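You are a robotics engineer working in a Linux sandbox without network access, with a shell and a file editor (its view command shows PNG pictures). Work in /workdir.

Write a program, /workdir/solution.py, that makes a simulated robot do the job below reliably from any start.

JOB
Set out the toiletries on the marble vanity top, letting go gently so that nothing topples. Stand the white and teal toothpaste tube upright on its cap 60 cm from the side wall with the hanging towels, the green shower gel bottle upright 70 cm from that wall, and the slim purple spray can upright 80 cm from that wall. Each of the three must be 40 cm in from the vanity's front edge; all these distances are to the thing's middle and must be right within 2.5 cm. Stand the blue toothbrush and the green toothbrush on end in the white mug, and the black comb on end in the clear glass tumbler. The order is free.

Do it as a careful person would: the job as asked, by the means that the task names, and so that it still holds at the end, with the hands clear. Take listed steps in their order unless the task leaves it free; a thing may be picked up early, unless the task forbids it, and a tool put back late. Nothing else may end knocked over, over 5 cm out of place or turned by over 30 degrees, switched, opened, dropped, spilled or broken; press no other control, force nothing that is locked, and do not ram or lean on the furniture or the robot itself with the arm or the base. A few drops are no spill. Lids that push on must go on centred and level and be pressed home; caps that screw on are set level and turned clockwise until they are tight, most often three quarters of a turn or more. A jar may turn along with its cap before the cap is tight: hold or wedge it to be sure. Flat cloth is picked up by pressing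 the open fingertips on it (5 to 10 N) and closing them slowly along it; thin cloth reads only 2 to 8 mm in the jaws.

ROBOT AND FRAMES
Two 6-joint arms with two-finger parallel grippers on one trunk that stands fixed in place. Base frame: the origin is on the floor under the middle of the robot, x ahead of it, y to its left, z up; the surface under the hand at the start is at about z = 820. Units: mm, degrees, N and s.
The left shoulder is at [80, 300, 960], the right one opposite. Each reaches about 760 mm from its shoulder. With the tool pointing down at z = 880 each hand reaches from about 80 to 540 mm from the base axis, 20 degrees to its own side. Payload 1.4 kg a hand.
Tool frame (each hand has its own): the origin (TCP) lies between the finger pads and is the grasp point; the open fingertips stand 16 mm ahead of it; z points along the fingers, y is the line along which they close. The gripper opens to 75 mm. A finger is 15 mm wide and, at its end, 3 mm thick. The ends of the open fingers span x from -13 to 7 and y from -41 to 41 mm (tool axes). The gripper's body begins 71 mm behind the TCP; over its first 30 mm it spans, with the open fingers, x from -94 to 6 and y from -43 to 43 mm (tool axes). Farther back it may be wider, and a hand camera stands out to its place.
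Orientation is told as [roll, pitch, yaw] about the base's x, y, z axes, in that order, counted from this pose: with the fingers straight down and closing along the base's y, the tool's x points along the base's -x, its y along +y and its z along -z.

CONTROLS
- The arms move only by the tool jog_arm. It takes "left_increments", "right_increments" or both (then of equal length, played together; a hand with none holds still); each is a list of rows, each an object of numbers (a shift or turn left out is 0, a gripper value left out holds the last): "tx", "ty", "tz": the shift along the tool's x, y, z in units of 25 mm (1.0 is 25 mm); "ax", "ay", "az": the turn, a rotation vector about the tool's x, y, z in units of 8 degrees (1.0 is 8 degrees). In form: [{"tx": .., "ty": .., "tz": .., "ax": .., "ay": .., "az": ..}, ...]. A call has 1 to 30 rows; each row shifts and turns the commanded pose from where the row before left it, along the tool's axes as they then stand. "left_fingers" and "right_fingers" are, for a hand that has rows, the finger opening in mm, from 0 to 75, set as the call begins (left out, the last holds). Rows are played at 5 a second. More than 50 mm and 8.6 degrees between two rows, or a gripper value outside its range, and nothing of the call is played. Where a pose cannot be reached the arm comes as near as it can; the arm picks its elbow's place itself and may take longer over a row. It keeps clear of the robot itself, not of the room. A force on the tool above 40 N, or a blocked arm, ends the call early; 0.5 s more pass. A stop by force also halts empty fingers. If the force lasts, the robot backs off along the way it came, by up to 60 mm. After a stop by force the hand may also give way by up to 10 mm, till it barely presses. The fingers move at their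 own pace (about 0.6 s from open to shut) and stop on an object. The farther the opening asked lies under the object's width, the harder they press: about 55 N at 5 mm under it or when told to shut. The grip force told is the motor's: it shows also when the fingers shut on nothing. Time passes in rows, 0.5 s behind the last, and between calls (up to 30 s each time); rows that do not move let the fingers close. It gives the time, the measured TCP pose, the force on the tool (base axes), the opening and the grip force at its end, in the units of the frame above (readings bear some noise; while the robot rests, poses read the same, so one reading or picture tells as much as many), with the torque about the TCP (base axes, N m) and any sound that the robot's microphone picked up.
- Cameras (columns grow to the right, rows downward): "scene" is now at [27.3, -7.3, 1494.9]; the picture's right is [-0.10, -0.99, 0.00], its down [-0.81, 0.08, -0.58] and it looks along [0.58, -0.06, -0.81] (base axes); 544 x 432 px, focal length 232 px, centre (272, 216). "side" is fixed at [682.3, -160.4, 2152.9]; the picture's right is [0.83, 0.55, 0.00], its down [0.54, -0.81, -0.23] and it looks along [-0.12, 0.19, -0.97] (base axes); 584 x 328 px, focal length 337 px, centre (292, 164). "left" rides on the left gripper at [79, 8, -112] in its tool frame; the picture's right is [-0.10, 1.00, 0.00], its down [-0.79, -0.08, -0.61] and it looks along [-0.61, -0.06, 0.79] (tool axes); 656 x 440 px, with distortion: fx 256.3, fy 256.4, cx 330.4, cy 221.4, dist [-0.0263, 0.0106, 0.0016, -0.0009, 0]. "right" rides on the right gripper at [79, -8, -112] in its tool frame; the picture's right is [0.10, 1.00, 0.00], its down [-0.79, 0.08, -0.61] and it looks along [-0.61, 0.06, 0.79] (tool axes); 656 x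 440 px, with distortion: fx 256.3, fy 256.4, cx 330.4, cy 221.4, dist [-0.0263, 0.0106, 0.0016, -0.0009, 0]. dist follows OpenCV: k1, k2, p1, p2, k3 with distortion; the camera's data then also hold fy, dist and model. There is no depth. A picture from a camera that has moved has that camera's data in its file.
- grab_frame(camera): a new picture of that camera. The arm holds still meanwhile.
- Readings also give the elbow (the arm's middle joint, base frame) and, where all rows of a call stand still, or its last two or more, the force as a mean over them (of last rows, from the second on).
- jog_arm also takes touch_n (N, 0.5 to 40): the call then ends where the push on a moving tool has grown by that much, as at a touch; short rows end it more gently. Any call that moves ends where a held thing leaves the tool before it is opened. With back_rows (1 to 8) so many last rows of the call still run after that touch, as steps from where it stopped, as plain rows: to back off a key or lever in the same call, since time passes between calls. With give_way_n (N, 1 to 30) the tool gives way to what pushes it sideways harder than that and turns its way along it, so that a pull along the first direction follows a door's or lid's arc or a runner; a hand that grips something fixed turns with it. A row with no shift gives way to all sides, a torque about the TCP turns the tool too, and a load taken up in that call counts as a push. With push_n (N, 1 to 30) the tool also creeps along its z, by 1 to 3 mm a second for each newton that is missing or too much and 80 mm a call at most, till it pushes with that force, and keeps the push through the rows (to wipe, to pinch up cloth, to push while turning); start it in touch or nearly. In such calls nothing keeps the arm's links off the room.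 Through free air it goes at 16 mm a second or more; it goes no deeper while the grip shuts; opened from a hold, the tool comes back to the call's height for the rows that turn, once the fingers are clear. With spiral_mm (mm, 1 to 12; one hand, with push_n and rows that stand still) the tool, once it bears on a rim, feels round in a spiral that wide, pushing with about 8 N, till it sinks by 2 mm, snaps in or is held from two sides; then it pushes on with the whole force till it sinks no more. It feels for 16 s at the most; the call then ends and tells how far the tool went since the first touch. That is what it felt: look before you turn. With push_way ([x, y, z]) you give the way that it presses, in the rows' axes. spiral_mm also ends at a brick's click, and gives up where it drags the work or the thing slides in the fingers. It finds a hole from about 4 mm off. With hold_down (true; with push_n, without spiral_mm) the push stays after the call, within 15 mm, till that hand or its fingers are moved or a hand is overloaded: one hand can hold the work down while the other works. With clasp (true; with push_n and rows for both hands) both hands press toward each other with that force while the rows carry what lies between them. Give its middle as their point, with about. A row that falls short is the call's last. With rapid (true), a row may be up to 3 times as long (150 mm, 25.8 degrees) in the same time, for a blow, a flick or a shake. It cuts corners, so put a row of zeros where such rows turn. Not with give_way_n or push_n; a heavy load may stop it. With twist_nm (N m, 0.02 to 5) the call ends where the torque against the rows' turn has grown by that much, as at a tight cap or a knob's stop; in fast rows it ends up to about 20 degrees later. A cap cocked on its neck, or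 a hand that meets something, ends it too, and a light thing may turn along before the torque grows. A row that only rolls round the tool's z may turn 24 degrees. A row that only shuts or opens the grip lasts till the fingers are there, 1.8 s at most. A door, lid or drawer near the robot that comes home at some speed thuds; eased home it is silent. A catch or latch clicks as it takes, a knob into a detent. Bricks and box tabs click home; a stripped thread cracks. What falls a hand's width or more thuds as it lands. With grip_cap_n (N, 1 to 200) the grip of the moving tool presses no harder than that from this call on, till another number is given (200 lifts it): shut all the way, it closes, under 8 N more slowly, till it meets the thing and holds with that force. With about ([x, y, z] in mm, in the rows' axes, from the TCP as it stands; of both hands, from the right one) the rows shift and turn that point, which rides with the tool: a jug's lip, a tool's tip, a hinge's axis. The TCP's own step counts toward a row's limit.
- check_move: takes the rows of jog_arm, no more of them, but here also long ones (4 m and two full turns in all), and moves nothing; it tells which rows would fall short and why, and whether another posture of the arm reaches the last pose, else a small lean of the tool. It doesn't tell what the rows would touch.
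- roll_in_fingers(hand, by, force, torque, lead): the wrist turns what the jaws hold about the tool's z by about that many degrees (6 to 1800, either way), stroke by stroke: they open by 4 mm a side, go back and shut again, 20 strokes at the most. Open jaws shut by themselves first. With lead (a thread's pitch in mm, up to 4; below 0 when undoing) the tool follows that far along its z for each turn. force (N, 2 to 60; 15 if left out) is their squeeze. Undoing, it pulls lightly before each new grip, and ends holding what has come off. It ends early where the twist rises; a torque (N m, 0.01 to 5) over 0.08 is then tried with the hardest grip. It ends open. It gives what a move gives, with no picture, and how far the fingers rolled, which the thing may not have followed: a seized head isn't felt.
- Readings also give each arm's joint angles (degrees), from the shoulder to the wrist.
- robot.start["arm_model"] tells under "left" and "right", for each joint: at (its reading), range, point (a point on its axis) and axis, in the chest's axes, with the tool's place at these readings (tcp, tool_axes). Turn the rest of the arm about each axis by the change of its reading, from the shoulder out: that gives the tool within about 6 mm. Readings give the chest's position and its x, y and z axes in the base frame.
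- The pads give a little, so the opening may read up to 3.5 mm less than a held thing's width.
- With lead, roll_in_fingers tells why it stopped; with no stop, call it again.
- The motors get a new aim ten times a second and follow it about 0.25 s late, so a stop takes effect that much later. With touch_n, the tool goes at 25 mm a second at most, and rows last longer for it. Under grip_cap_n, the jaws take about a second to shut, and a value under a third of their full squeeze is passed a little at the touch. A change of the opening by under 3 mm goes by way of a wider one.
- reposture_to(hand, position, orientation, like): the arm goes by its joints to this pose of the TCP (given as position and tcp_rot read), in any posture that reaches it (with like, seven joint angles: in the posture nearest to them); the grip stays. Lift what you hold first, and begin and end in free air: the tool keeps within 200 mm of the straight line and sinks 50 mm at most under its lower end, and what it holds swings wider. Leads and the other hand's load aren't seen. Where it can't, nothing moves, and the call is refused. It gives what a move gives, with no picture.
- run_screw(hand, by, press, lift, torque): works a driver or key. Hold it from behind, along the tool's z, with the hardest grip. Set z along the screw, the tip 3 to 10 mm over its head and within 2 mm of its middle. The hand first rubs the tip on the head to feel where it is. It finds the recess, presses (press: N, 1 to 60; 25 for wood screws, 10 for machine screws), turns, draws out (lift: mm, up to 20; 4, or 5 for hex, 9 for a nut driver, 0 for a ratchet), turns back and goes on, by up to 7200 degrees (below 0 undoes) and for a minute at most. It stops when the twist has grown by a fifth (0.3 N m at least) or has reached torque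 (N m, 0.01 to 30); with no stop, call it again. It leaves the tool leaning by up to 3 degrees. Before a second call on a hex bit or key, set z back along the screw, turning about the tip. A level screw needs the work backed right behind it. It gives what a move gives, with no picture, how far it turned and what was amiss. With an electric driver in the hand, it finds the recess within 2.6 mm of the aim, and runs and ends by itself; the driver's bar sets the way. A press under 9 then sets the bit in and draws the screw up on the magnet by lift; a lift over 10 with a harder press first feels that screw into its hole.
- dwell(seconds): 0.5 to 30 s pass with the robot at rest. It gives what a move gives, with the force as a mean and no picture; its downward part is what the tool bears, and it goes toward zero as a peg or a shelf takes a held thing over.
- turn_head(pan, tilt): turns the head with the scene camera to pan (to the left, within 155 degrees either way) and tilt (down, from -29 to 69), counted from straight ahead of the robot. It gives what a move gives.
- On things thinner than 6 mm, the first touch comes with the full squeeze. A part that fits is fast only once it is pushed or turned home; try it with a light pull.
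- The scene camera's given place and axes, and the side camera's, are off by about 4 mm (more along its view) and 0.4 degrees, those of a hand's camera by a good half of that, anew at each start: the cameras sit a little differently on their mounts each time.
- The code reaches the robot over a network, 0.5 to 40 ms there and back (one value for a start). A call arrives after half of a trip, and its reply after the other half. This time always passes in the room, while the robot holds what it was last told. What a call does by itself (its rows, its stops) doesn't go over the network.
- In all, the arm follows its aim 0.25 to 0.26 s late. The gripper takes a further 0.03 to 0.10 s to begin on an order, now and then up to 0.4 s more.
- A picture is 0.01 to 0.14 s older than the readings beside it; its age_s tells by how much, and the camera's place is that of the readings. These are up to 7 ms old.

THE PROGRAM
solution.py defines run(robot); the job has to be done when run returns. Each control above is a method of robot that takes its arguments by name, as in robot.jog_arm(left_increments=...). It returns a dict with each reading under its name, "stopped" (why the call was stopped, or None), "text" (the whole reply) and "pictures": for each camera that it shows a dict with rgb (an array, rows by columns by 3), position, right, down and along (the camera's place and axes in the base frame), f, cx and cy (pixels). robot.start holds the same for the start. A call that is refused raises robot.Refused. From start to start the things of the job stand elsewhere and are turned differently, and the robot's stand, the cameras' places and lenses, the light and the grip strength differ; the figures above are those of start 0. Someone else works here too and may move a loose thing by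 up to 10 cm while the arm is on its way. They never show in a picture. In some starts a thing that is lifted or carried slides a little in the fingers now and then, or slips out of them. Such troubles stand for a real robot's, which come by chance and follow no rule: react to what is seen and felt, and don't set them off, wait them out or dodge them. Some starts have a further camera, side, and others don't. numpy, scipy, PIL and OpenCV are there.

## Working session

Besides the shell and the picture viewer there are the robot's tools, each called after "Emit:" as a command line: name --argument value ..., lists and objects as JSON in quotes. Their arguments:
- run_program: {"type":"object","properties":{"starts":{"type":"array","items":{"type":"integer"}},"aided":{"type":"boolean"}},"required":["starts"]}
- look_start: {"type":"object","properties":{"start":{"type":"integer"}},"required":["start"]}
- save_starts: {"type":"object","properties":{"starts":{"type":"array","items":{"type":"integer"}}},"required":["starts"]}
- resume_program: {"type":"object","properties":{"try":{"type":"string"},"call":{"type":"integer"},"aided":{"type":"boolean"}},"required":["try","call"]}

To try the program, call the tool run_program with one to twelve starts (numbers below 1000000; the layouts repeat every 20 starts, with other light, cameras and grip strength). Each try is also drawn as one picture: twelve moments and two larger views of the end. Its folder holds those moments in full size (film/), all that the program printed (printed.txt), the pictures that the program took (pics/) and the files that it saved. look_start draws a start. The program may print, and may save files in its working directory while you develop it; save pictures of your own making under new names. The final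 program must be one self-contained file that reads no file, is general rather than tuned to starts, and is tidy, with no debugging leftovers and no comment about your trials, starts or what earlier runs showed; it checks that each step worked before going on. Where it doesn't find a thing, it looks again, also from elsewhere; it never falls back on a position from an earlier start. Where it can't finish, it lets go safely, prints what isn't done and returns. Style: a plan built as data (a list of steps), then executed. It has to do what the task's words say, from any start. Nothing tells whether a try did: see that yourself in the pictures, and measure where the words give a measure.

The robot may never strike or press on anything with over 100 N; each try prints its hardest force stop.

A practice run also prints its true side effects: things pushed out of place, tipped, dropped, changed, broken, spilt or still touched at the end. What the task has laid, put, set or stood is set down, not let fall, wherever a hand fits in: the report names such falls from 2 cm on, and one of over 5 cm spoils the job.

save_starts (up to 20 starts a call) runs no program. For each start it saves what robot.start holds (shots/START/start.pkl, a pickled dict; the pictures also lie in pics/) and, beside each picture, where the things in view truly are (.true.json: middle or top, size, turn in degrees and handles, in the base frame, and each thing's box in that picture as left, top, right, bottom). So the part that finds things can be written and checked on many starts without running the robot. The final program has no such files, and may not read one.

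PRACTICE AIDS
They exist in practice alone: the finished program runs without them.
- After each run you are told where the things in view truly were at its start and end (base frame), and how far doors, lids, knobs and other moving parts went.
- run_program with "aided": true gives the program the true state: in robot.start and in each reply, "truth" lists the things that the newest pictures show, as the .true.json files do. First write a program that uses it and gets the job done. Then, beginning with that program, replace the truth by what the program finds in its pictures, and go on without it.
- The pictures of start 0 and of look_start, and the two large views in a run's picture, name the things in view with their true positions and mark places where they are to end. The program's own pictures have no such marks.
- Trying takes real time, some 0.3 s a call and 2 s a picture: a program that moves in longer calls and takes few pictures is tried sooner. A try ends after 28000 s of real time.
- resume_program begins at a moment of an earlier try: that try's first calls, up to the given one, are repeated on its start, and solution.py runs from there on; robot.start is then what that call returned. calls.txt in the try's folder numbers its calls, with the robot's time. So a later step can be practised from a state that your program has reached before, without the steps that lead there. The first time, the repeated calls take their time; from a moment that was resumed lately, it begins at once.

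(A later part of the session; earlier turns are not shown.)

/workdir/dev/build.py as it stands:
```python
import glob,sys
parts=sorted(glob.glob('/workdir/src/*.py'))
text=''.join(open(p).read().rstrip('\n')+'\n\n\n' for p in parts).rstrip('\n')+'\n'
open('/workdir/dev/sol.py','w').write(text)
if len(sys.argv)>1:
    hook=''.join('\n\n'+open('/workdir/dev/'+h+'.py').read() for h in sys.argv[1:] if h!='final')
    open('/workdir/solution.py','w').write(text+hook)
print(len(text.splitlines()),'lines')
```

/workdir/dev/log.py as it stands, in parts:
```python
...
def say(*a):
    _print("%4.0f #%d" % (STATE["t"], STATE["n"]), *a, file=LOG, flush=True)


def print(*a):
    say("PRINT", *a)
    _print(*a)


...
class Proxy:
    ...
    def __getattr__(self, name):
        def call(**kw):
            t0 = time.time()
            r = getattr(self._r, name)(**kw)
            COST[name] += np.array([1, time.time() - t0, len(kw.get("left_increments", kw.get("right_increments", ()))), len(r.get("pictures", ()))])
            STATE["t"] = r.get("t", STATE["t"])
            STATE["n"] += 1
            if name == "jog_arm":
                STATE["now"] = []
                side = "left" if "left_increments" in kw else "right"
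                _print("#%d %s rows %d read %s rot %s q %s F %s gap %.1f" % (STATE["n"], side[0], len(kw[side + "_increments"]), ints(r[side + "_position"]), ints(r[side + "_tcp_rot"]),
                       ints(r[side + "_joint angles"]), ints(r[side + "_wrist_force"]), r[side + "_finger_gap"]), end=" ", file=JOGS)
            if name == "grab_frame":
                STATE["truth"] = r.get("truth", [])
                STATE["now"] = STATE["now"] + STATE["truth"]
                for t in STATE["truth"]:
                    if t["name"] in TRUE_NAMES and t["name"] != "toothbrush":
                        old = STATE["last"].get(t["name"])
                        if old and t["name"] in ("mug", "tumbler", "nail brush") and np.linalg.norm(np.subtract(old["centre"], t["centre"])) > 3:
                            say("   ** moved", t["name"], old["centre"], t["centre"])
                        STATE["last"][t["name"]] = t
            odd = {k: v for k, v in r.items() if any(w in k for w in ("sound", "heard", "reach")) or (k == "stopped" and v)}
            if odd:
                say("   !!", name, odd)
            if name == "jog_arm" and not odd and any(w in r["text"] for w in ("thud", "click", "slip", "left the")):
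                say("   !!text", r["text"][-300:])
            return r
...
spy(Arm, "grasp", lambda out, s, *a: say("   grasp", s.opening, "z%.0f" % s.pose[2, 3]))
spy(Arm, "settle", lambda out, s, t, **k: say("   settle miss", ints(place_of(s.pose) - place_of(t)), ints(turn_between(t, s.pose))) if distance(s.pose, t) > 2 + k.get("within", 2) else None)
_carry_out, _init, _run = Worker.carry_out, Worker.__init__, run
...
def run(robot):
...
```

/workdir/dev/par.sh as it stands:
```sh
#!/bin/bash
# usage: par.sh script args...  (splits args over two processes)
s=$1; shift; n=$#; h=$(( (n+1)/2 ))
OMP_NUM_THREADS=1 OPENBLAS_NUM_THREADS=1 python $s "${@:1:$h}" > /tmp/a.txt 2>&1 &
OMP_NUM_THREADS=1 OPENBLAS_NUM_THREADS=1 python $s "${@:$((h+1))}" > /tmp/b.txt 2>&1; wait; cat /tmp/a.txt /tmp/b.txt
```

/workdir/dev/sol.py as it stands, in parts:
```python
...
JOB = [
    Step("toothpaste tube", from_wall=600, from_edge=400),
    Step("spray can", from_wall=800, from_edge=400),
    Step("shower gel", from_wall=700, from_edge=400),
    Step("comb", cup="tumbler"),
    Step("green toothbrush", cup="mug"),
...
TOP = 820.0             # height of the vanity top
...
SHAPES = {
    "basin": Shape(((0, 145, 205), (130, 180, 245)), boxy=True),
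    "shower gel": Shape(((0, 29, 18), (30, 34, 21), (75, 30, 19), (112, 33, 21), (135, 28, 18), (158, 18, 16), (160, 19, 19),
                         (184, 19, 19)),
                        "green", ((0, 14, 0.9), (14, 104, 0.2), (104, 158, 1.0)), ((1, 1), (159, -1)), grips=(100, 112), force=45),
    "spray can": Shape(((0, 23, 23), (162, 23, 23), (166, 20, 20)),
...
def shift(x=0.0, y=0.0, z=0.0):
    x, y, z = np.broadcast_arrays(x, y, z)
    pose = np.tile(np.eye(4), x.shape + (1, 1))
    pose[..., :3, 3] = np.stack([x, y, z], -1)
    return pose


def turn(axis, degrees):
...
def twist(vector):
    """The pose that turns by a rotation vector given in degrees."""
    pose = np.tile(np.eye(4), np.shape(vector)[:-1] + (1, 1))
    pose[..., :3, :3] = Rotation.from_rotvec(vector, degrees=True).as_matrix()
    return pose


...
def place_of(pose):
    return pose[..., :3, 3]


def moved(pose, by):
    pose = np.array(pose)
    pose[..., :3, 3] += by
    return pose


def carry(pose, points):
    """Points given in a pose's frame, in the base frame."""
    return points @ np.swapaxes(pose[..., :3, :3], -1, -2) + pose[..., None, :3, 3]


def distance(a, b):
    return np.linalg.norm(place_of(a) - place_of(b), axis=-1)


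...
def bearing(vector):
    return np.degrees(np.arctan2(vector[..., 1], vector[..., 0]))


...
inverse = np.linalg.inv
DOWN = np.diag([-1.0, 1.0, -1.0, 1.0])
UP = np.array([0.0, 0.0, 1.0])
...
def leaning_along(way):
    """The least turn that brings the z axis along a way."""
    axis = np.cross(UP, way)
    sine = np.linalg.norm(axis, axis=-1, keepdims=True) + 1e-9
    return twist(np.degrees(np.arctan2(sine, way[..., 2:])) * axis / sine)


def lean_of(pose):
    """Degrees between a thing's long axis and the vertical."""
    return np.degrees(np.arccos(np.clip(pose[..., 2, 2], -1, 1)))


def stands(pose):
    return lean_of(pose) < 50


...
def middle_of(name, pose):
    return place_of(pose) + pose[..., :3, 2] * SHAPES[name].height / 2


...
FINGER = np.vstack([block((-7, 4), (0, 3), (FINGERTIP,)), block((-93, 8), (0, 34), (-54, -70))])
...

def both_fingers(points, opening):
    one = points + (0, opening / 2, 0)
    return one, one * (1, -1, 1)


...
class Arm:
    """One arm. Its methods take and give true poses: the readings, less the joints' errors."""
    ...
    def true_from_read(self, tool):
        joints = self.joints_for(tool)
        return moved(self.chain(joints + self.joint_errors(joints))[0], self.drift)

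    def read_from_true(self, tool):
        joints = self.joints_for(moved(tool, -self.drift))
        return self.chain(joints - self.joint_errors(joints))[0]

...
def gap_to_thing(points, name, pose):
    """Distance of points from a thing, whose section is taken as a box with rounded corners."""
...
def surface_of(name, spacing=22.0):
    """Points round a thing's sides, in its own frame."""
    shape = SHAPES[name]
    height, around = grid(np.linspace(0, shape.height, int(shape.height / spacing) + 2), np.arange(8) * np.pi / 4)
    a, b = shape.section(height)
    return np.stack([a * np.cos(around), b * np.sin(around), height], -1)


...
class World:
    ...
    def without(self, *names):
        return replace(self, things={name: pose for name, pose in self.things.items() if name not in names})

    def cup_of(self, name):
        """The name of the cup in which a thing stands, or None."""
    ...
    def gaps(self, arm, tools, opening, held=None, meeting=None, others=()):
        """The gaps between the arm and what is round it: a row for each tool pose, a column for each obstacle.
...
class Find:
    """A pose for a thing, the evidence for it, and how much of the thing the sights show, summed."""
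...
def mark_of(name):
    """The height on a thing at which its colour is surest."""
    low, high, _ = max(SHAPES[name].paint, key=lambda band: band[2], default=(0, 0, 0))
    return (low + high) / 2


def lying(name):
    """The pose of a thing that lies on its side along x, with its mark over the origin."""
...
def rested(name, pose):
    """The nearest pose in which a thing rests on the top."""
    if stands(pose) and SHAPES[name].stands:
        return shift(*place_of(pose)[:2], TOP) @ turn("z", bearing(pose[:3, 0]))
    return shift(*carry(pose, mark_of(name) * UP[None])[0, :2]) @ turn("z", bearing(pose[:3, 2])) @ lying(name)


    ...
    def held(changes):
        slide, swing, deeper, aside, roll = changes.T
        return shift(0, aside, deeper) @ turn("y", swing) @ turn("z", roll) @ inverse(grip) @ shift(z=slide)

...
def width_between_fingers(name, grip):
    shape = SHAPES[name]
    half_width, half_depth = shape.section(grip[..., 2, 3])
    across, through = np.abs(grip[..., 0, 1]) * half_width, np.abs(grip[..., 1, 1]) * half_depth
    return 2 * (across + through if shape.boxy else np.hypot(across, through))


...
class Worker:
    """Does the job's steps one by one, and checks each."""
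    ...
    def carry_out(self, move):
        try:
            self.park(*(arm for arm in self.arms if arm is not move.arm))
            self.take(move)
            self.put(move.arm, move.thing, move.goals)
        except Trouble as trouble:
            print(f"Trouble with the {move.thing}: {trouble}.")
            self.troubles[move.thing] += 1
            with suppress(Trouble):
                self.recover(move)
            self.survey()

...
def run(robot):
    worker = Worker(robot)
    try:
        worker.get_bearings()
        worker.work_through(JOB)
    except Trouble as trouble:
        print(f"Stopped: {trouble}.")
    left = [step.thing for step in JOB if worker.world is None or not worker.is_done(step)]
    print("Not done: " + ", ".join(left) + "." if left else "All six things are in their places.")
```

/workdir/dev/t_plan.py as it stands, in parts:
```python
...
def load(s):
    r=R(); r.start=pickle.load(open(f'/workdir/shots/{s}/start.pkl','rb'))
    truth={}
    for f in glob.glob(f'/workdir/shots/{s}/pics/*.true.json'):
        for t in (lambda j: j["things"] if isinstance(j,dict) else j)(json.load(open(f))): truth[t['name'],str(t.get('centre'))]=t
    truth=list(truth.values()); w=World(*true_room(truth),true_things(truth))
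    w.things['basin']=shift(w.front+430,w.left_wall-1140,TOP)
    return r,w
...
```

Emit:
run_program --starts '[62,63,65,66,76,78]' --aided true

```text
start 62: the program ran to its end; ended at 106 s after 61 calls; force stops 0; side effects: none; picture: runs/013_start62/film.png
truly, at the start (base frame, mm): shower gel bottle middle [664.0, 374.0, 908.0], turned 0.0 degrees; vanity top top [880.0, 480.0, 820.0], turned -90.0 degrees; hair spray can middle [642.0, 201.0, 897.0], turned -147.0 degrees; toothpaste tube middle [482.0, 431.0, 902.0], turned 28.0 degrees; toothbrush middle [533.0, 162.0, 828.0], turned -59.0 degrees; mug middle [613.0, 8.0, 867.0], turned 4.0 degrees; toothbrush middle [450.0, 159.0, 828.0], turned -90.0 degrees; comb middle [443.0, -77.0, 822.0], turned 74.0 degrees; tumbler middle [577.0, -228.0, 866.0], turned -43.0 degrees; right vanity drawer middle [516.0, -278.0, 732.0], slid to 0.0 (shut 0.0, open 300.0); left vanity drawer middle [518.0, 710.0, 733.0], slid to 0.0 (shut 0.0, open 220.0); full flush button middle [-44.0, 837.0, 705.0], slid to -0.0 (shut 0.0, open 6.0); door lever middle [125.0, -619.0, 972.0], turned to -0.0 degrees (shut 0.0, open 35.0); half flush button middle [-66.0, 837.0, 705.0], slid to -0.0 (shut 0.0, open 6.0); nail brush middle [700.0, 589.0, 837.0], turned -90.0 degrees
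truly, at the end (base frame, mm): shower gel bottle middle [664.0, 374.0, 908.0], turned 0.0 degrees; vanity top top [880.0, 480.0, 820.0], turned -90.0 degrees; hair spray can middle [642.0, 201.0, 897.0], turned -147.0 degrees; toothpaste tube middle [482.0, 431.0, 902.0], turned 28.0 degrees; toothbrush middle [533.0, 162.0, 828.0], turned -59.0 degrees; mug middle [613.0, 8.0, 867.0], turned 4.0 degrees; toothbrush middle [450.0, 159.0, 828.0], turned -90.0 degrees; comb middle [443.0, -77.0, 822.0], turned 74.0 degrees; tumbler middle [577.0, -228.0, 866.0], turned -43.0 degrees; shower gel bottle flip lid middle [664.0, 374.0, 1000.0], turned to -0.0 degrees (shut 0.0, open 150.0); lid middle [642.0, 201.0, 964.0], turned -147.0 degrees; middle vanity drawer middle [517.0, 260.0, 733.0], slid to 0.0 (shut 0.0, open 300.0); nail brush middle [700.0, 589.0, 837.0], turned -90.0 degrees; door lever middle [125.0, -619.0, 972.0], turned to -0.0 degrees (shut 0.0, open 35.0); left vanity drawer middle [518.0, 710.0, 733.0], slid to 0.0 (shut 0.0, open 220.0); right vanity drawer middle [516.0, -278.0, 732.0], slid to 0.0 (shut 0.0, open 300.0)
truly, parts that move: right vanity drawer slides from 0 (shut) to 300 (open) mm: 0 at the start, 0 to 0 on the way, 0 at the end; left vanity drawer slides from 0 (shut) to 220 (open) mm: 0 at the start, 0 to 0 on the way, 0 at the end; full flush button slides from 0 (shut) to 6 (open) mm: -0 at the start, -0 to -0 on the way, -0 at the end; door lever turns from 0 (shut) to 35 (open) degrees: -0 at the start, -0 to -0 on the way, -0 at the end; half flush button slides from 0 (shut) to 6 (open) mm: -0 at the start, -0 to -0 on the way, -0 at the end; shower gel bottle flip lid turns from 0 (shut) to 150 (open) degrees: -0 at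 the start, -0 to -0 on the way, -0 at the end; light switch turns from -5 (shut) to 5 (open) degrees: 5 at the start, 5 to 5 on the way, 5 at the end; fan switch turns from -5 (shut) to 5 (open) degrees: -5 at the start, -5 to -5 on the way, -5 at the end
turn _carry_out(self, m)
  File "solution.py", line 1778, in carry_out
    self.take(move)
    ~~~~~~~~~^^^^^^
  File "solution.py", line 1670, in take
    arm.settle(tool @ shift(z=-back), within)
    ~~~~~~~~~~^^^^^^^^^^^^^^^^^^^^^^^^^^^^^^^
  File "solution.py", line 1949, in new
    after(out, *a, **k)
    ~~~~~^^^^^^^^^^^^^^
TypeError: <lambda>() takes 3 positional arguments but 4 were given

start 63: the program ran to its end; ended at 106 s after 61 calls; force stops 0; side effects: none; picture: runs/013_start63/film.png
truly, at the start (base frame, mm): shower gel bottle middle [689.0, 267.0, 908.0], turned 0.0 degrees; vanity top top [830.0, 530.0, 820.0], turned -90.0 degrees; hair spray can middle [545.0, 73.0, 897.0], turned 14.0 degrees; toothpaste tube middle [585.0, 198.0, 902.0], turned -159.0 degrees; toothbrush middle [470.0, 55.0, 828.0], turned -90.0 degrees; mug middle [523.0, -188.0, 867.0], turned -137.0 degrees; toothbrush middle [400.0, 55.0, 828.0], turned -90.0 degrees; comb middle [373.0, -144.0, 822.0], turned -81.0 degrees; tumbler middle [526.0, -333.0, 866.0], turned 64.0 degrees; middle vanity drawer middle [467.0, 310.0, 733.0], slid to 0.0 (shut 0.0, open 300.0); right vanity drawer middle [466.0, -228.0, 732.0], slid to 0.0 (shut 0.0, open 300.0); lid middle [545.0, 73.0, 964.0], turned 14.0 degrees; shower gel bottle flip lid middle [689.0, 267.0, 1000.0], turned to -0.0 degrees (shut 0.0, open 150.0); nail brush middle [650.0, 485.0, 837.0], turned -90.0 degrees; door lever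 middle [75.0, -569.0, 972.0], turned to -0.0 degrees (shut 0.0, open 35.0)
truly, at the end (base frame, mm): shower gel bottle middle [689.0, 267.0, 908.0], turned 0.0 degrees; vanity top top [830.0, 530.0, 820.0], turned -90.0 degrees; hair spray can middle [545.0, 73.0, 897.0], turned 14.0 degrees; toothpaste tube middle [585.0, 198.0, 902.0], turned -159.0 degrees; toothbrush middle [470.0, 55.0, 828.0], turned -90.0 degrees; mug middle [523.0, -188.0, 867.0], turned -137.0 degrees; toothbrush middle [400.0, 55.0, 828.0], turned -90.0 degrees; comb middle [373.0, -144.0, 822.0], turned -81.0 degrees; tumbler middle [526.0, -333.0, 866.0], turned 64.0 degrees; lid middle [545.0, 73.0, 964.0], turned 14.0 degrees; shower gel bottle flip lid middle [689.0, 267.0, 1000.0], turned to -0.0 degrees (shut 0.0, open 150.0); middle vanity drawer middle [467.0, 310.0, 733.0], slid to 0.0 (shut 0.0, open 300.0); nail brush middle [650.0, 485.0, 837.0], turned -90.0 degrees; right vanity drawer middle [466.0, -228.0, 732.0], slid to 0.0 (shut 0.0, open 300.0)
truly, parts that move: middle vanity drawer slides from 0 (shut) to 300 (open) mm: 0 at the start, 0 to 0 on the way, 0 at the end; right vanity drawer slides from 0 (shut) to 300 (open) mm: 0 at the start, 0 to 0 on the way, 0 at the end; shower gel bottle flip lid turns from 0 (shut) to 150 (open) degrees: -0 at the start, -0 to -0 on the way, -0 at the end; door lever turns from 0 (shut) to 35 (open) degrees: -0 at the start, -0 to -0 on the way, -0 at the end; light switch turns from -5 (shut) to 5 (open) degrees: 5 at the start, 5 to 5 on the way, 5 at the end; fan switch turns from -5 (shut) to 5 (open) degrees: -5 at the start, -5 to -5 on the way, -5 at the end; latch bolt slides from 0 (shut) to 14 (open) mm: -0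 at the start, -0 to -0 on the way, -0 at the end; left vanity drawer slides from 0 (shut) to 220 (open) mm: 0 at the start, 0 to 0 on the way, 0 at the end
turn _carry_out(self, m)
  File "solution.py", line 1778, in carry_out
    self.take(move)
    ~~~~~~~~~^^^^^^
  File "solution.py", line 1670, in take
    arm.settle(tool @ shift(z=-back), within)
    ~~~~~~~~~~^^^^^^^^^^^^^^^^^^^^^^^^^^^^^^^
  File "solution.py", line 1949, in new
    after(out, *a, **k)
    ~~~~~^^^^^^^^^^^^^^
TypeError: <lambda>() takes 3 positional arguments but 4 were given

start 65: the program ran to its end; ended at 108 s after 61 calls; force stops 0; side effects: none; picture: runs/013_start65/film.png
truly, at the start (base frame, mm): shower gel bottle middle [717.0, 463.0, 908.0], turned 0.0 degrees; vanity top top [830.0, 530.0, 820.0], turned -90.0 degrees; hair spray can middle [578.0, 320.0, 897.0], turned -122.0 degrees; toothpaste tube middle [540.0, 468.0, 902.0], turned 34.0 degrees; toothbrush middle [470.0, 203.0, 828.0], turned -90.0 degrees; mug middle [491.0, 46.0, 867.0], turned 11.0 degrees; toothbrush middle [400.0, 203.0, 828.0], turned -90.0 degrees; comb middle [391.0, -75.0, 822.0], turned 95.0 degrees; tumbler middle [523.0, -145.0, 866.0], turned 160.0 degrees; right vanity drawer middle [466.0, -228.0, 732.0], slid to 0.0 (shut 0.0, open 300.0); left vanity drawer middle [468.0, 760.0, 733.0], slid to 0.0 (shut 0.0, open 220.0); middle vanity drawer middle [467.0, 310.0, 733.0], slid to 0.0 (shut 0.0, open 300.0); nail brush middle [650.0, 633.0, 837.0], turned -90.0 degrees; lid middle [578.0, 320.0, 964.0], turned -122.0 degrees
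truly, at the end (base frame, mm): shower gel bottle middle [717.0, 463.0, 908.0], turned 0.0 degrees; vanity top top [830.0, 530.0, 820.0], turned -90.0 degrees; hair spray can middle [578.0, 320.0, 897.0], turned -122.0 degrees; toothpaste tube middle [540.0, 468.0, 902.0], turned 34.0 degrees; toothbrush middle [470.0, 203.0, 828.0], turned -90.0 degrees; mug middle [491.0, 46.0, 867.0], turned 11.0 degrees; toothbrush middle [400.0, 203.0, 828.0], turned -90.0 degrees; comb middle [391.0, -75.0, 822.0], turned 95.0 degrees; tumbler middle [523.0, -145.0, 866.0], turned 160.0 degrees; lid middle [578.0, 320.0, 964.0], turned -122.0 degrees; middle vanity drawer middle [467.0, 310.0, 733.0], slid to 0.0 (shut 0.0, open 300.0); shower gel bottle flip lid middle [717.0, 463.0, 1000.0], turned to -0.0 degrees (shut 0.0, open 150.0); nail brush middle [650.0, 633.0, 837.0], turned -90.0 degrees; right vanity drawer middle [466.0, -228.0, 732.0], slid to 0.0 (shut 0.0, open 300.0)
truly, parts that move: right vanity drawer slides from 0 (shut) to 300 (open) mm: 0 at the start, 0 to 0 on the way, 0 at the end; left vanity drawer slides from 0 (shut) to 220 (open) mm: 0 at the start, 0 to 0 on the way, 0 at the end; middle vanity drawer slides from 0 (shut) to 300 (open) mm: 0 at the start, 0 to 0 on the way, 0 at the end; door lever turns from 0 (shut) to 35 (open) degrees: -0 at the start, -0 to -0 on the way, -0 at the end; light switch turns from -5 (shut) to 5 (open) degrees: 5 at the start, 5 to 5 on the way, 5 at the end; fan switch turns from -5 (shut) to 5 (open) degrees: -5 at the start, -5 to -5 on the way, -5 at the end; shower gel bottle flip lid turns from 0 (shut) to 150 (open) degrees: -0 at the start, -0 to -0 on the way, -0 at the end
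turn _carry_out(self, m)
  File "solution.py", line 1778, in carry_out
    self.take(move)
    ~~~~~~~~~^^^^^^
  File "solution.py", line 1670, in take
    arm.settle(tool @ shift(z=-back), within)
    ~~~~~~~~~~^^^^^^^^^^^^^^^^^^^^^^^^^^^^^^^
  File "solution.py", line 1949, in new
    after(out, *a, **k)
    ~~~~~^^^^^^^^^^^^^^
TypeError: <lambda>() takes 3 positional arguments but 4 were given

start 66: the program ran to its end; ended at 107 s after 61 calls; force stops 0; side effects: none; picture: runs/013_start66/film.png
truly, at the start (base frame, mm): shower gel bottle middle [678.0, 548.0, 908.0], turned 0.0 degrees; vanity top top [830.0, 530.0, 820.0], turned -90.0 degrees; hair spray can middle [586.0, 370.0, 897.0], turned -81.0 degrees; toothpaste tube middle [388.0, 403.0, 902.0], turned -29.0 degrees; toothbrush middle [533.0, 268.0, 828.0], turned 18.0 degrees; mug middle [512.0, 101.0, 867.0], turned 13.0 degrees; toothbrush middle [400.0, 258.0, 828.0], turned -90.0 degrees; comb middle [400.0, 38.0, 822.0], turned -90.0 degrees; tumbler middle [519.0, -74.0, 866.0], turned 151.0 degrees; right vanity drawer middle [466.0, -228.0, 732.0], slid to 0.0 (shut 0.0, open 300.0); left vanity drawer middle [468.0, 760.0, 733.0], slid to 0.0 (shut 0.0, open 220.0); middle vanity drawer middle [467.0, 310.0, 733.0], slid to 0.0 (shut 0.0, open 300.0); nail brush middle [650.0, 688.0, 837.0], turned -90.0 degrees; lid middle [586.0, 370.0, 964.0], turned -81.0 degrees
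truly, at the end (base frame, mm): shower gel bottle middle [678.0, 548.0, 908.0], turned 0.0 degrees; vanity top top [830.0, 530.0, 820.0], turned -90.0 degrees; hair spray can middle [586.0, 370.0, 897.0], turned -81.0 degrees; toothpaste tube middle [388.0, 403.0, 902.0], turned -29.0 degrees; toothbrush middle [533.0, 268.0, 828.0], turned 18.0 degrees; mug middle [512.0, 101.0, 867.0], turned 13.0 degrees; toothbrush middle [400.0, 258.0, 828.0], turned -90.0 degrees; comb middle [400.0, 38.0, 822.0], turned -90.0 degrees; tumbler middle [519.0, -74.0, 866.0], turned 151.0 degrees; lid middle [586.0, 370.0, 964.0], turned -81.0 degrees; middle vanity drawer middle [467.0, 310.0, 733.0], slid to 0.0 (shut 0.0, open 300.0); shower gel bottle flip lid middle [678.0, 548.0, 1000.0], turned to -0.0 degrees (shut 0.0, open 150.0); nail brush middle [650.0, 688.0, 837.0], turned -90.0 degrees; right vanity drawer middle [466.0, -228.0, 732.0], slid to 0.0 (shut 0.0, open 300.0)
truly, parts that move: right vanity drawer slides from 0 (shut) to 300 (open) mm: 0 at the start, 0 to 0 on the way, 0 at the end; left vanity drawer slides from 0 (shut) to 220 (open) mm: 0 at the start, 0 to 0 on the way, 0 at the end; middle vanity drawer slides from 0 (shut) to 300 (open) mm: 0 at the start, 0 to 0 on the way, 0 at the end; door lever turns from 0 (shut) to 35 (open) degrees: -0 at the start, -0 to -0 on the way, -0 at the end; light switch turns from -5 (shut) to 5 (open) degrees: 5 at the start, 5 to 5 on the way, 5 at the end; fan switch turns from -5 (shut) to 5 (open) degrees: -5 at the start, -5 to -5 on the way, -5 at the end; latch bolt slides from 0 (shut) to 14 (open) mm: -0 at the start, -0 to -0 on the way, -0 at the end; shower gel bottle flip lid turns from 0 (shut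) to 150 (open) degrees: -0 at the start, -0 to -0 on the way, -0 at the end
turn _carry_out(self, m)
  File "solution.py", line 1778, in carry_out
    self.take(move)
    ~~~~~~~~~^^^^^^
  File "solution.py", line 1670, in take
    arm.settle(tool @ shift(z=-back), within)
    ~~~~~~~~~~^^^^^^^^^^^^^^^^^^^^^^^^^^^^^^^
  File "solution.py", line 1949, in new
    after(out, *a, **k)
    ~~~~~^^^^^^^^^^^^^^
TypeError: <lambda>() takes 3 positional arguments but 4 were given

start 76: the program ran to its end; ended at 108 s after 61 calls; force stops 0; side effects: none; picture: runs/013_start76/film.png
truly, at the start (base frame, mm): shower gel bottle middle [672.0, 423.0, 908.0], turned 0.0 degrees; vanity top top [880.0, 480.0, 820.0], turned -90.0 degrees; hair spray can middle [624.0, 246.0, 897.0], turned 48.0 degrees; toothpaste tube middle [601.0, 345.0, 902.0], turned -152.0 degrees; toothbrush middle [520.0, 256.0, 828.0], turned -90.0 degrees; mug middle [617.0, 37.0, 867.0], turned 34.0 degrees; toothbrush middle [450.0, 256.0, 828.0], turned -90.0 degrees; comb middle [419.0, 56.0, 822.0], turned -92.0 degrees; tumbler middle [581.0, -148.0, 866.0], turned -36.0 degrees; right vanity drawer middle [516.0, -278.0, 732.0], slid to 0.0 (shut 0.0, open 300.0); left vanity drawer middle [518.0, 710.0, 733.0], slid to 0.0 (shut 0.0, open 220.0)
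truly, at the end (base frame, mm): shower gel bottle middle [672.0, 423.0, 908.0], turned 0.0 degrees; vanity top top [880.0, 480.0, 820.0], turned -90.0 degrees; hair spray can middle [624.0, 246.0, 897.0], turned 48.0 degrees; toothpaste tube middle [601.0, 345.0, 902.0], turned -152.0 degrees; toothbrush middle [520.0, 256.0, 828.0], turned -90.0 degrees; mug middle [617.0, 37.0, 867.0], turned 34.0 degrees; toothbrush middle [450.0, 256.0, 828.0], turned -90.0 degrees; comb middle [419.0, 56.0, 822.0], turned -92.0 degrees; tumbler middle [581.0, -148.0, 866.0], turned -36.0 degrees; lid middle [624.0, 246.0, 964.0], turned 48.0 degrees; middle vanity drawer middle [517.0, 260.0, 733.0], slid to 0.0 (shut 0.0, open 300.0); shower gel bottle flip lid middle [672.0, 423.0, 1000.0], turned to -0.0 degrees (shut 0.0, open 150.0); right vanity drawer middle [516.0, -278.0, 732.0], slid to 0.0 (shut 0.0, open 300.0)
truly, parts that move: right vanity drawer slides from 0 (shut) to 300 (open) mm: 0 at the start, 0 to 0 on the way, 0 at the end; left vanity drawer slides from 0 (shut) to 220 (open) mm: 0 at the start, 0 to 0 on the way, 0 at the end; full flush button slides from 0 (shut) to 6 (open) mm: -0 at the start, -0 to -0 on the way, -0 at the end; half flush button slides from 0 (shut) to 6 (open) mm: -0 at the start, -0 to -0 on the way, -0 at the end; middle vanity drawer slides from 0 (shut) to 300 (open) mm: 0 at the start, 0 to 0 on the way, 0 at the end; door lever turns from 0 (shut) to 35 (open) degrees: -0 at the start, -0 to -0 on the way, -0 at the end; light switch turns from -5 (shut) to 5 (open) degrees: 5 at the start, 5 to 5 on the way, 5 at the end; fan switch turns from -5 (shut) to 5 (open) degrees: -5 at the start, -5 to -5 on the way, -5 at the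 end
turn _carry_out(self, m)
  File "solution.py", line 1778, in carry_out
    self.take(move)
    ~~~~~~~~~^^^^^^
  File "solution.py", line 1670, in take
    arm.settle(tool @ shift(z=-back), within)
    ~~~~~~~~~~^^^^^^^^^^^^^^^^^^^^^^^^^^^^^^^
  File "solution.py", line 1949, in new
    after(out, *a, **k)
    ~~~~~^^^^^^^^^^^^^^
TypeError: <lambda>() takes 3 positional arguments but 4 were given

start 78: the program ran to its end; ended at 105 s after 61 calls; force stops 0; side effects: none; picture: runs/013_start78/film.png
truly, at the start (base frame, mm): shower gel bottle middle [653.0, 197.0, 908.0], turned 0.0 degrees; vanity top top [830.0, 530.0, 820.0], turned -90.0 degrees; hair spray can middle [548.0, 42.0, 897.0], turned 132.0 degrees; toothpaste tube middle [493.0, 272.0, 902.0], turned 70.0 degrees; toothbrush middle [470.0, 64.0, 828.0], turned -90.0 degrees; mug middle [535.0, -137.0, 867.0], turned 58.0 degrees; toothbrush middle [400.0, 64.0, 828.0], turned -90.0 degrees; comb middle [384.0, -160.0, 822.0], turned -99.0 degrees; tumbler middle [539.0, -324.0, 866.0], turned 154.0 degrees; right vanity drawer middle [466.0, -228.0, 732.0], slid to 0.0 (shut 0.0, open 300.0); middle vanity drawer middle [467.0, 310.0, 733.0], slid to 0.0 (shut 0.0, open 300.0); lid middle [548.0, 42.0, 964.0], turned 132.0 degrees; shower gel bottle flip lid middle [653.0, 197.0, 1000.0], turned to -0.0 degrees (shut 0.0, open 150.0); nail brush middle [650.0, 494.0, 837.0], turned -90.0 degrees; door lever middle [75.0, -569.0, 972.0], turned to -0.0 degrees (shut 0.0, open 35.0)
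truly, at the end (base frame, mm): shower gel bottle middle [653.0, 197.0, 908.0], turned 0.0 degrees; vanity top top [830.0, 530.0, 820.0], turned -90.0 degrees; hair spray can middle [548.0, 42.0, 897.0], turned 132.0 degrees; toothpaste tube middle [493.0, 272.0, 902.0], turned 70.0 degrees; toothbrush middle [470.0, 64.0, 828.0], turned -90.0 degrees; mug middle [535.0, -137.0, 867.0], turned 58.0 degrees; toothbrush middle [400.0, 64.0, 828.0], turned -90.0 degrees; comb middle [384.0, -160.0, 822.0], turned -99.0 degrees; tumbler middle [539.0, -324.0, 866.0], turned 154.0 degrees; lid middle [548.0, 42.0, 964.0], turned 132.0 degrees; shower gel bottle flip lid middle [653.0, 197.0, 1000.0], turned to -0.0 degrees (shut 0.0, open 150.0); middle vanity drawer middle [467.0, 310.0, 733.0], slid to 0.0 (shut 0.0, open 300.0); nail brush middle [650.0, 494.0, 837.0], turned -90.0 degrees; right vanity drawer middle [466.0, -228.0, 732.0], slid to 0.0 (shut 0.0, open 300.0)
truly, parts that move: right vanity drawer slides from 0 (shut) to 300 (open) mm: 0 at the start, 0 to 0 on the way, 0 at the end; middle vanity drawer slides from 0 (shut) to 300 (open) mm: 0 at the start, 0 to 0 on the way, 0 at the end; shower gel bottle flip lid turns from 0 (shut) to 150 (open) degrees: -0 at the start, -0 to -0 on the way, -0 at the end; door lever turns from 0 (shut) to 35 (open) degrees: -0 at the start, -0 to -0 on the way, -0 at the end; light switch turns from -5 (shut) to 5 (open) degrees: 5 at the start, 5 to 5 on the way, 5 at the end; fan switch turns from -5 (shut) to 5 (open) degrees: -5 at the start, -5 to -5 on the way, -5 at the end; latch bolt slides from 0 (shut) to 14 (open) mm: -0 at the start, -0 to -0 on the way, -0 at the end; left vanity drawer slides from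 0 (shut) to 220 (open) mm: 0 at the start, 0 to 0 on the way, 0 at the end
turn _carry_out(self, m)
  File "solution.py", line 1778, in carry_out
    self.take(move)
    ~~~~~~~~~^^^^^^
  File "solution.py", line 1670, in take
    arm.settle(tool @ shift(z=-back), within)
    ~~~~~~~~~~^^^^^^^^^^^^^^^^^^^^^^^^^^^^^^^
  File "solution.py", line 1949, in new
    after(out, *a, **k)
    ~~~~~^^^^^^^^^^^^^^
TypeError: <lambda>() takes 3 positional arguments but 4 were given
```

```bash
cd /workdir; python - <<'EOF'
p='dev/log.py'; s=open(p).read()
s=s.replace('''        after(out, *a, **k)
        return out''','''        try:
            after(out, *a, **k)
        except Exception:
            say("HOOK", traceback.format_exc()[-200:])
        return out''')
s=s.replace('''lambda out, s, t, **k: say("   settle miss"''','''lambda out, s, t, within=2, **k: say("   settle miss"''').replace('2 + k.get("within", 2)','2 + within')
open(p,'w').write(s)
EOF
cat > dev/mock.py <<'EOF'
"""Kinematic mock: runs the Worker with truth-based eyes. usage: mock.py N... ; env EV=topple|move|none, V=1"""
import os, sol
from t_plan import *
EV=os.environ.get('EV','none'); V=os.environ.get('V')
class Mock:
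    class Refused(Exception): pass
    def __init__(s,n):
        r,s.w=load(n%20); s.start=r.start; s.rng=np.random.default_rng(n); s.arms={h:Arm(r,h) for h in('left','right')}
        s.cmd={h:a.aim.copy() for h,a in s.arms.items()}; s.at=dict(s.cmd); s.gap=dict(left=75.,right=75.); s.held={}; s.calls=0; s.hits={}; s.events=[]; s.victim=JOB[n//20%3].thing if EV=='topple' else JOB[s.rng.integers(6)].thing
    def reading(s,stopped=None):
        r=dict(stopped=stopped)
        for h,p in s.at.items():
            r[h+'_position']=place_of(p); r[h+'_tcp_rot']=Rotation.from_matrix((p@DOWN)[:3,:3]).as_euler('xyz',degrees=True); r[h+'_finger_gap']=s.gap[h]
        return r
    def drop(s,n,p):
        for c in('mug','tumbler'):
            if not SHAPES[n].stands and stands(p) and distance(p,s.w.things[c])<45:
                c=place_of(s.w.things[c]); u=p[:3,2]*(1,1,0); u/=np.linalg.norm(u); k=s.rng.uniform(0,28)
                return shift(*(c-k*u+8*UP))@leaning_along((k+28)*u+87*UP)@turn('z',bearing(u)+90)
        return rested(n,p)
    def scatter(s,n,p,lie,spread):
        for _ in range(200):
            c=place_of(p)*(1,1,0)+s.rng.normal(size=3)*(spread,spread,0)
            q=shift(*c)@turn('z',s.rng.uniform(0,360))@(lying(n)@shift(z=mark_of(n)) if lie else shift(z=TOP))
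            pts=carry(q,surface_of(n))
            if min(gap_to_thing(pts,o,a).min() for o,a in s.w.without(n).things.items())>8 and pts[:,0].min()>s.w.front: return q
        return rested(n,p)
    def jog_arm(s,**k):
        s.calls+=1; h='left' if 'left_increments' in k else 'right'; arm=s.arms[h]; f=k.get(h+'_fingers')
        if f is not None:
            if h in s.held and f>s.gap[h]+3:
                n,g=s.held.pop(h); s.w.things[n]=s.drop(n,s.w.things[n])
            s.gap[h]=f
        for row in k[h+'_increments']:
            s.cmd[h]=s.cmd[h]@shift(*(25*row[a] for a in('tx','ty','tz')))@twist(np.array([8*row[a] for a in('ax','ay','az')]))
            t=arm.true_from_read(s.cmd[h]); low=carry(t,np.vstack(both_fingers(FINGER[:4],s.gap[h])))[:,2].min()-TOP
            if h in s.held:
                n,g=s.held[h]; low=min(low,carry(t@g,surface_of(n))[:,2].min()-TOP-(6 if stands(t@g) and not SHAPES[n].stands else 0))
            t=moved(t,max(-low,0)*UP); s.at[h]=arm.read_from_true(t); n=None
            if h in s.held: n,g=s.held[h]; s.w.things[n]=t@g
            W=s.w.without(n); G=W.gaps(arm,t[None],max(s.gap[h],12),held=n and carry(g,surface_of(n)))[0]
            for o,gap in zip(['top','wall','self','base',*W.things,'handle'],G):
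                if gap<0 and o!='top' and not (n and o in('mug','tumbler')) and not(o==s.target and gap>-9): s.hits[o]=min(s.hits.get(o,0),int(gap))
            if EV=='topple' and n==s.victim and not s.events and t[2,3]>s.z0+30 and s.rng.random()<.15:
                s.held.pop(h); s.gap[h]=0; s.w.things[n]=s.scatter(n,s.w.things[n],True,15); s.events.append((n,middle_of(n,s.w.things[n])[:2].round(),int(bearing(s.w.things[n][:3,2])))); s.cmd[h]=s.at[h]; return s.reading('slip')
            if EV=='move' and not s.events and s.target==s.victim and distance(t,s.w.things[s.victim])<330:
                p=s.w.things[s.victim]; s.w.things[s.victim]=s.scatter(s.victim,p,not stands(p),50); s.events.append(s.victim)
        if f==0:
            for n,p in s.w.things.items():
                if SHAPES[n].grips and gap_to_thing(place_of(t)[None],n,p)[0]<16:
                    s.held[h]=(n,inverse(t)@p); s.gap[h]=float(width_between_fingers(n,inverse(p)@t)); s.z0=t[2,3]
        return s.reading()
def play(n):
    M=Mock(n); M.target=None; rng=M.rng
    noisy=lambda name: moved(M.w.things[name],rng.normal(size=3)*(1.5,1.5,0))
    class FakeEyes:
        def __init__(s,*a): pass
        from_head=from_hand=lambda s,*a: None
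        from_elsewhere=lambda s,*a: []
    close=lambda name,guess: Find(noisy(name),.6,1) if np.linalg.norm(middle_of(name,guess)-middle_of(name,M.w.things[name]))<35 else Find(guess,.02,1)
    def near(v,w,name,guess):
        p=noisy(name)
        if SHAPES[name].either_end and p[:3,2]@guess[:3,2]<0: p=p@shift(z=SHAPES[name].height)@turn('x',180)
        if not SHAPES[name].flat and stands(p) or stands(p) and p[:3,0]@guess[:3,0]<0: p=p@turn('z',bearing(guess[:3,0])-bearing(p[:3,0]) if not SHAPES[name].flat else 180)
        return Find(p,.6,1)
    sol.__dict__.update(Eyes=FakeEyes,calibrate_head=lambda v:0,calibrate_arm=lambda *a:0,sights_of=lambda *a:0,find_near=near,
        find_edge=lambda v,ax,sg,*a: M.w.front if ax==0 else M.w.left_wall if sg<0 else M.w.right_wall,
        find_anywhere=lambda v,w,names:{k:noisy(k) for k in names if not M.w.cup_of(k)},turn_to_handle=lambda v,w:M.w.things['mug'],
        judged=lambda s,name,p:Find(p,.6,1),refine_resting=lambda s,name,p,**k:close(name,p),find_in_cup=lambda v,w,name,cup,g:Find(noisy(name),.6,1) if M.w.cup_of(name) else Find(g,.02,1),
        find_grip=lambda v,w,name,tool,grip:grip)
    log=[]; sol.print=lambda *a:log.append(' '.join(map(str,a)).replace('Trouble with the ','T:'))
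    def carry_out(self,m):
        M.target=m.thing; log.append('%s%s%d'%(m.thing[:3],m.arm.side[0].upper(),m.ease)); 
        if V: print(log[-1],place_of(m.start@m.grip),bearing((m.start@m.grip)[:3,2]),lean_of(m.start@m.grip)-90,'->',place_of(m.goal),lean_of(m.goal),M.hits)
        return CO(self,m)
    Worker.carry_out=carry_out; t=time.time(); sol.run(M)
    print(n,'t%d c%d'%(time.time()-t,M.calls),M.events or '',M.hits or '',' '.join(log).replace('All six things are in their places.','OK'),flush=True)
CO=Worker.carry_out
for n in map(int,sys.argv[1:]): play(n)
EOF
cd dev; ./par.sh mock.py $(seq 0 19) | cut -c1-330
```

```text
0 t24 c266  {'shower gel': -14, 'spray can': -17} tooL23 shoL23 sprL13 comR19 greL18 bluL13 bluL17 OK
1 t31 c245  {'shower gel': -15, 'spray can': -16} shoL23 tooL17 sprL20 comR18 T:comb: the comb does not show plainly in the tumbler. bluL17 greL18 Not done: comb.
2 t22 c235  {'spray can': -17, 'shower gel': -15} sprL14 shoL14 tooL20 comR12 greL18 bluL18 OK
3 t30 c246  {'shower gel': -14, 'spray can': -17} tooL17 shoL23 sprL23 comR19 T:comb: the comb does not show plainly in the tumbler. greL20 bluL18 Not done: comb.
4 t32 c279  {'shower gel': -15, 'spray can': -17} tooL19 shoL23 sprL23 comR18 T:comb: the comb does not show plainly in the tumbler. greL17 bluR13 bluL18 Not done: comb.
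5 t24 c247  {'spray can': -16, 'shower gel': -16} sprL23 tooL23 shoL16 comR12 T:comb: the comb does not show plainly in the tumbler. greL18 bluL17 Not done: comb.
6 t19 c233  {'spray can': -18, 'shower gel': -14, 'green toothbrush': 0} sprL22 tooL17 shoL22 comL12 greL17 bluL19 OK
7 t24 c245  {'spray can': -17, 'shower gel': -16} sprL23 shoL23 tooL12 comL16 T:comb: the comb does not show plainly in the tumbler. greL16 bluL9 Not done: comb.
8 t21 c232  {'spray can': -17, 'shower gel': -16} sprL23 tooL13 shoL23 comL8 greL20 bluL20 OK
9 t30 c247  {'spray can': -17, 'shower gel': -15, 'green toothbrush': -1} tooL15 sprL23 shoL23 comR18 T:comb: the comb does not show plainly in the tumbler. greL20 bluL13 Not done: comb.
10 t25 c234  {'spray can': -17, 'shower gel': -15} tooL15 sprL23 shoL23 comR16 greL16 bluL10 OK
11 t32 c273  {'spray can': -17, 'shower gel': -15} sprL23 tooL15 shoL18 tooL15 comR19 T:comb: the comb does not show plainly in the tumbler. greL20 bluL8 Not done: comb.
12 t28 c235  {'shower gel': -17, 'spray can': -17} shoL11 tooL20 sprL23 comR19 greL20 bluL12 OK
Traceback (most recent call last):
  File "/workdir/dev/mock.py", line 79, in <module>
    for n in map(int,sys.argv[1:]): play(n)
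                                    ~~~~^^^
  File "/workdir/dev/mock.py", line 76, in play
    Worker.carry_out=carry_out; t=time.time(); sol.run(M)
                                               ~~~~~~~^^^
  File "/workdir/dev/sol.py", line 1818, in run
    worker.get_bearings()
    ~~~~~~~~~~~~~~~~~~~^^
  File "/workdir/dev/sol.py", line 1519, in get_bearings
    for name, pose in find_anywhere(views, self.world, THINGS).items():
                      ~~~~~~~~~~~~~^^^^^^^^^^^^^^^^^^^^^^^^^^^
  File "/workdir/dev/mock.py", line 68, in <lambda>
    find_anywhere=lambda v,w,names:{k:noisy(k) for k in names if not M.w.cup_of(k)},turn_to_handle=lambda v,w:M.w.things['mug'],
                                      ~~~~~^^^
  File "/workdir/dev/mock.py", line 55, in <lambda>
    noisy=lambda name: moved(M.w.things[name],rng.normal(size=3)*(1.5,1.5,0))
                             ~~~~~~~~~~^^^^^^
KeyError: 'nail brush'
```

```bash
cd /workdir/dev; python - <<'EOF'
s=open('mock.py').read()
s=s.replace("            s.gap[h]=f\n","            s.gap[h]=f or s.gap[h]\n")
s=s.replace("        if f==0:\n","        if f==0:\n            s.gap[h]=0\n")
s=s.replace("                    s.held[h]=(n,inverse(t)@p);","                    if SHAPES[n].either_end and p[:3,2]@t[:3,0]>0: p=p@shift(z=SHAPES[n].height)@turn('x',180)\n                    s.held[h]=(n,inverse(t)@p);")
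s=s.replace("r,s.w=load(n%20);","r,s.w=load(n%20); s.w.things.setdefault('nail brush',shift(s.w.front+300,650,TOP)@turn('z',90));")
open('mock.py','w').write(s)
EOF
./par.sh mock.py $(seq 10 19) | cut -c1-330; EV=move ./par.sh mock.py $(seq 20 29) | cut -c1-330
```

```text
10 t27 c234   tooL15 sprL23 shoL23 comR16 greL16 bluL10 OK
11 t26 c263   sprL23 tooL15 shoL18 tooL15 comR19 greL20 bluL10 OK
12 t26 c235   shoL11 tooL20 sprL23 comR19 greL20 bluL12 OK
13 t32 c266   sprL23 tooL18 shoL23 comR21 comR14 greL19 bluL17 OK
14 t30 c264  {'green toothbrush': -1} shoL23 tooL17 sprL23 comR22 comR15 greL12 bluL16 OK
15 t30 c267   shoL21 tooL15 sprL23 comR19 greL18 bluL23 bluL18 OK
16 t22 c233  {'green toothbrush': -1} sprL12 tooL18 shoL23 comL19 greL17 bluL19 OK
17 t25 c234   shoL17 tooL21 sprL23 comR16 greL20 bluR15 OK
18 t26 c236   tooL15 shoL23 sprL23 comR19 greL20 bluL19 OK
19 t23 c235  {'blue toothbrush': -3} tooL16 shoL20 sprL23 comR18 bluL17 greL20 OK
20 t29 c269 ['blue toothbrush']  tooL23 shoL23 sprL14 comR19 greL18 bluL9 T:blue toothbrush: the blue toothbrush is no longer as it was seen. bluL21 bluL18 OK
21 t24 c235 ['spray can']  shoL23 tooL17 sprL23 comR18 bluL17 greL18 OK
22 t24 c238 ['green toothbrush']  sprL14 shoL18 tooL20 comR11 greL18 T:green toothbrush: the green toothbrush is no longer as it was seen. bluL18 greL19 OK
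23 t28 c238 ['toothpaste tube']  tooL17 T:toothpaste tube: the toothpaste tube is no longer as it was seen. tooL15 shoL23 sprL23 comR19 greL20 bluL18 OK
24 t27 c269 ['shower gel']  tooL19 shoL23 T:shower gel: the shower gel is no longer as it was seen. shoL22 sprL23 comR18 greL17 bluL15 bluL18 OK
25 t24 c192 ['comb']  sprL23 tooL23 shoL15 comR14 T:comb: the comb is no longer as it was seen. greL18 bluL16 Not done: comb.
26 t24 c235 ['blue toothbrush']  sprL22 tooL17 shoL22 comL10 greL16 bluL19 T:blue toothbrush: the blue toothbrush is no longer as it was seen. bluL19 OK
27 t23 c237 ['toothpaste tube']  sprL23 shoL23 tooL12 T:toothpaste tube: the toothpaste tube is no longer as it was seen. tooL22 comR5 greL16 bluL12 OK
28 t26 c239 ['comb']  sprL23 tooL17 shoL23 comR18 T:comb: the comb is no longer as it was seen. comR14 greL20 bluL20 OK
29 t28 c236 ['blue toothbrush']  tooL15 sprL23 shoL23 comR18 greL20 bluL8 T:blue toothbrush: the blue toothbrush is no longer as it was seen. bluL18 OK
```

```bash
cd /workdir; python dev/build.py truthlib log; cat > dev/res.py <<'EOF'
import sys,glob,re
# compact log view
for run in sys.argv[1:]:
    for d in sorted(glob.glob(f'/workdir/runs/{run}*')):
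        print('==',d.split('/')[-1])
        for l in open(d+'/log.txt'):
            l=re.sub(r'\s+',' ',l).strip()
            m=re.search(r'err (-?\d+),(-?\d+),(-?\d+)',l)
            if m and max(abs(int(x)) for x in m.groups())<9 and 'all[' not in l and not re.search(r' d([2-9]\d|\d\d\d)',l): continue
            m=re.search(r'lower True miss (-?\d+),(-?\d+),(-?\d+)',l)
            if m and abs(int(m.group(3)))<8: continue
            if ' grasp ' in l or 'handle[' in l or 'settle miss' in l: continue
            if 'MOVE' in l: l=re.sub(r' (\S+,\S+,\S+) \S+ -> .*',r' \1',l)
            print(l[:170])
EOF
```

```text
1823 lines
```

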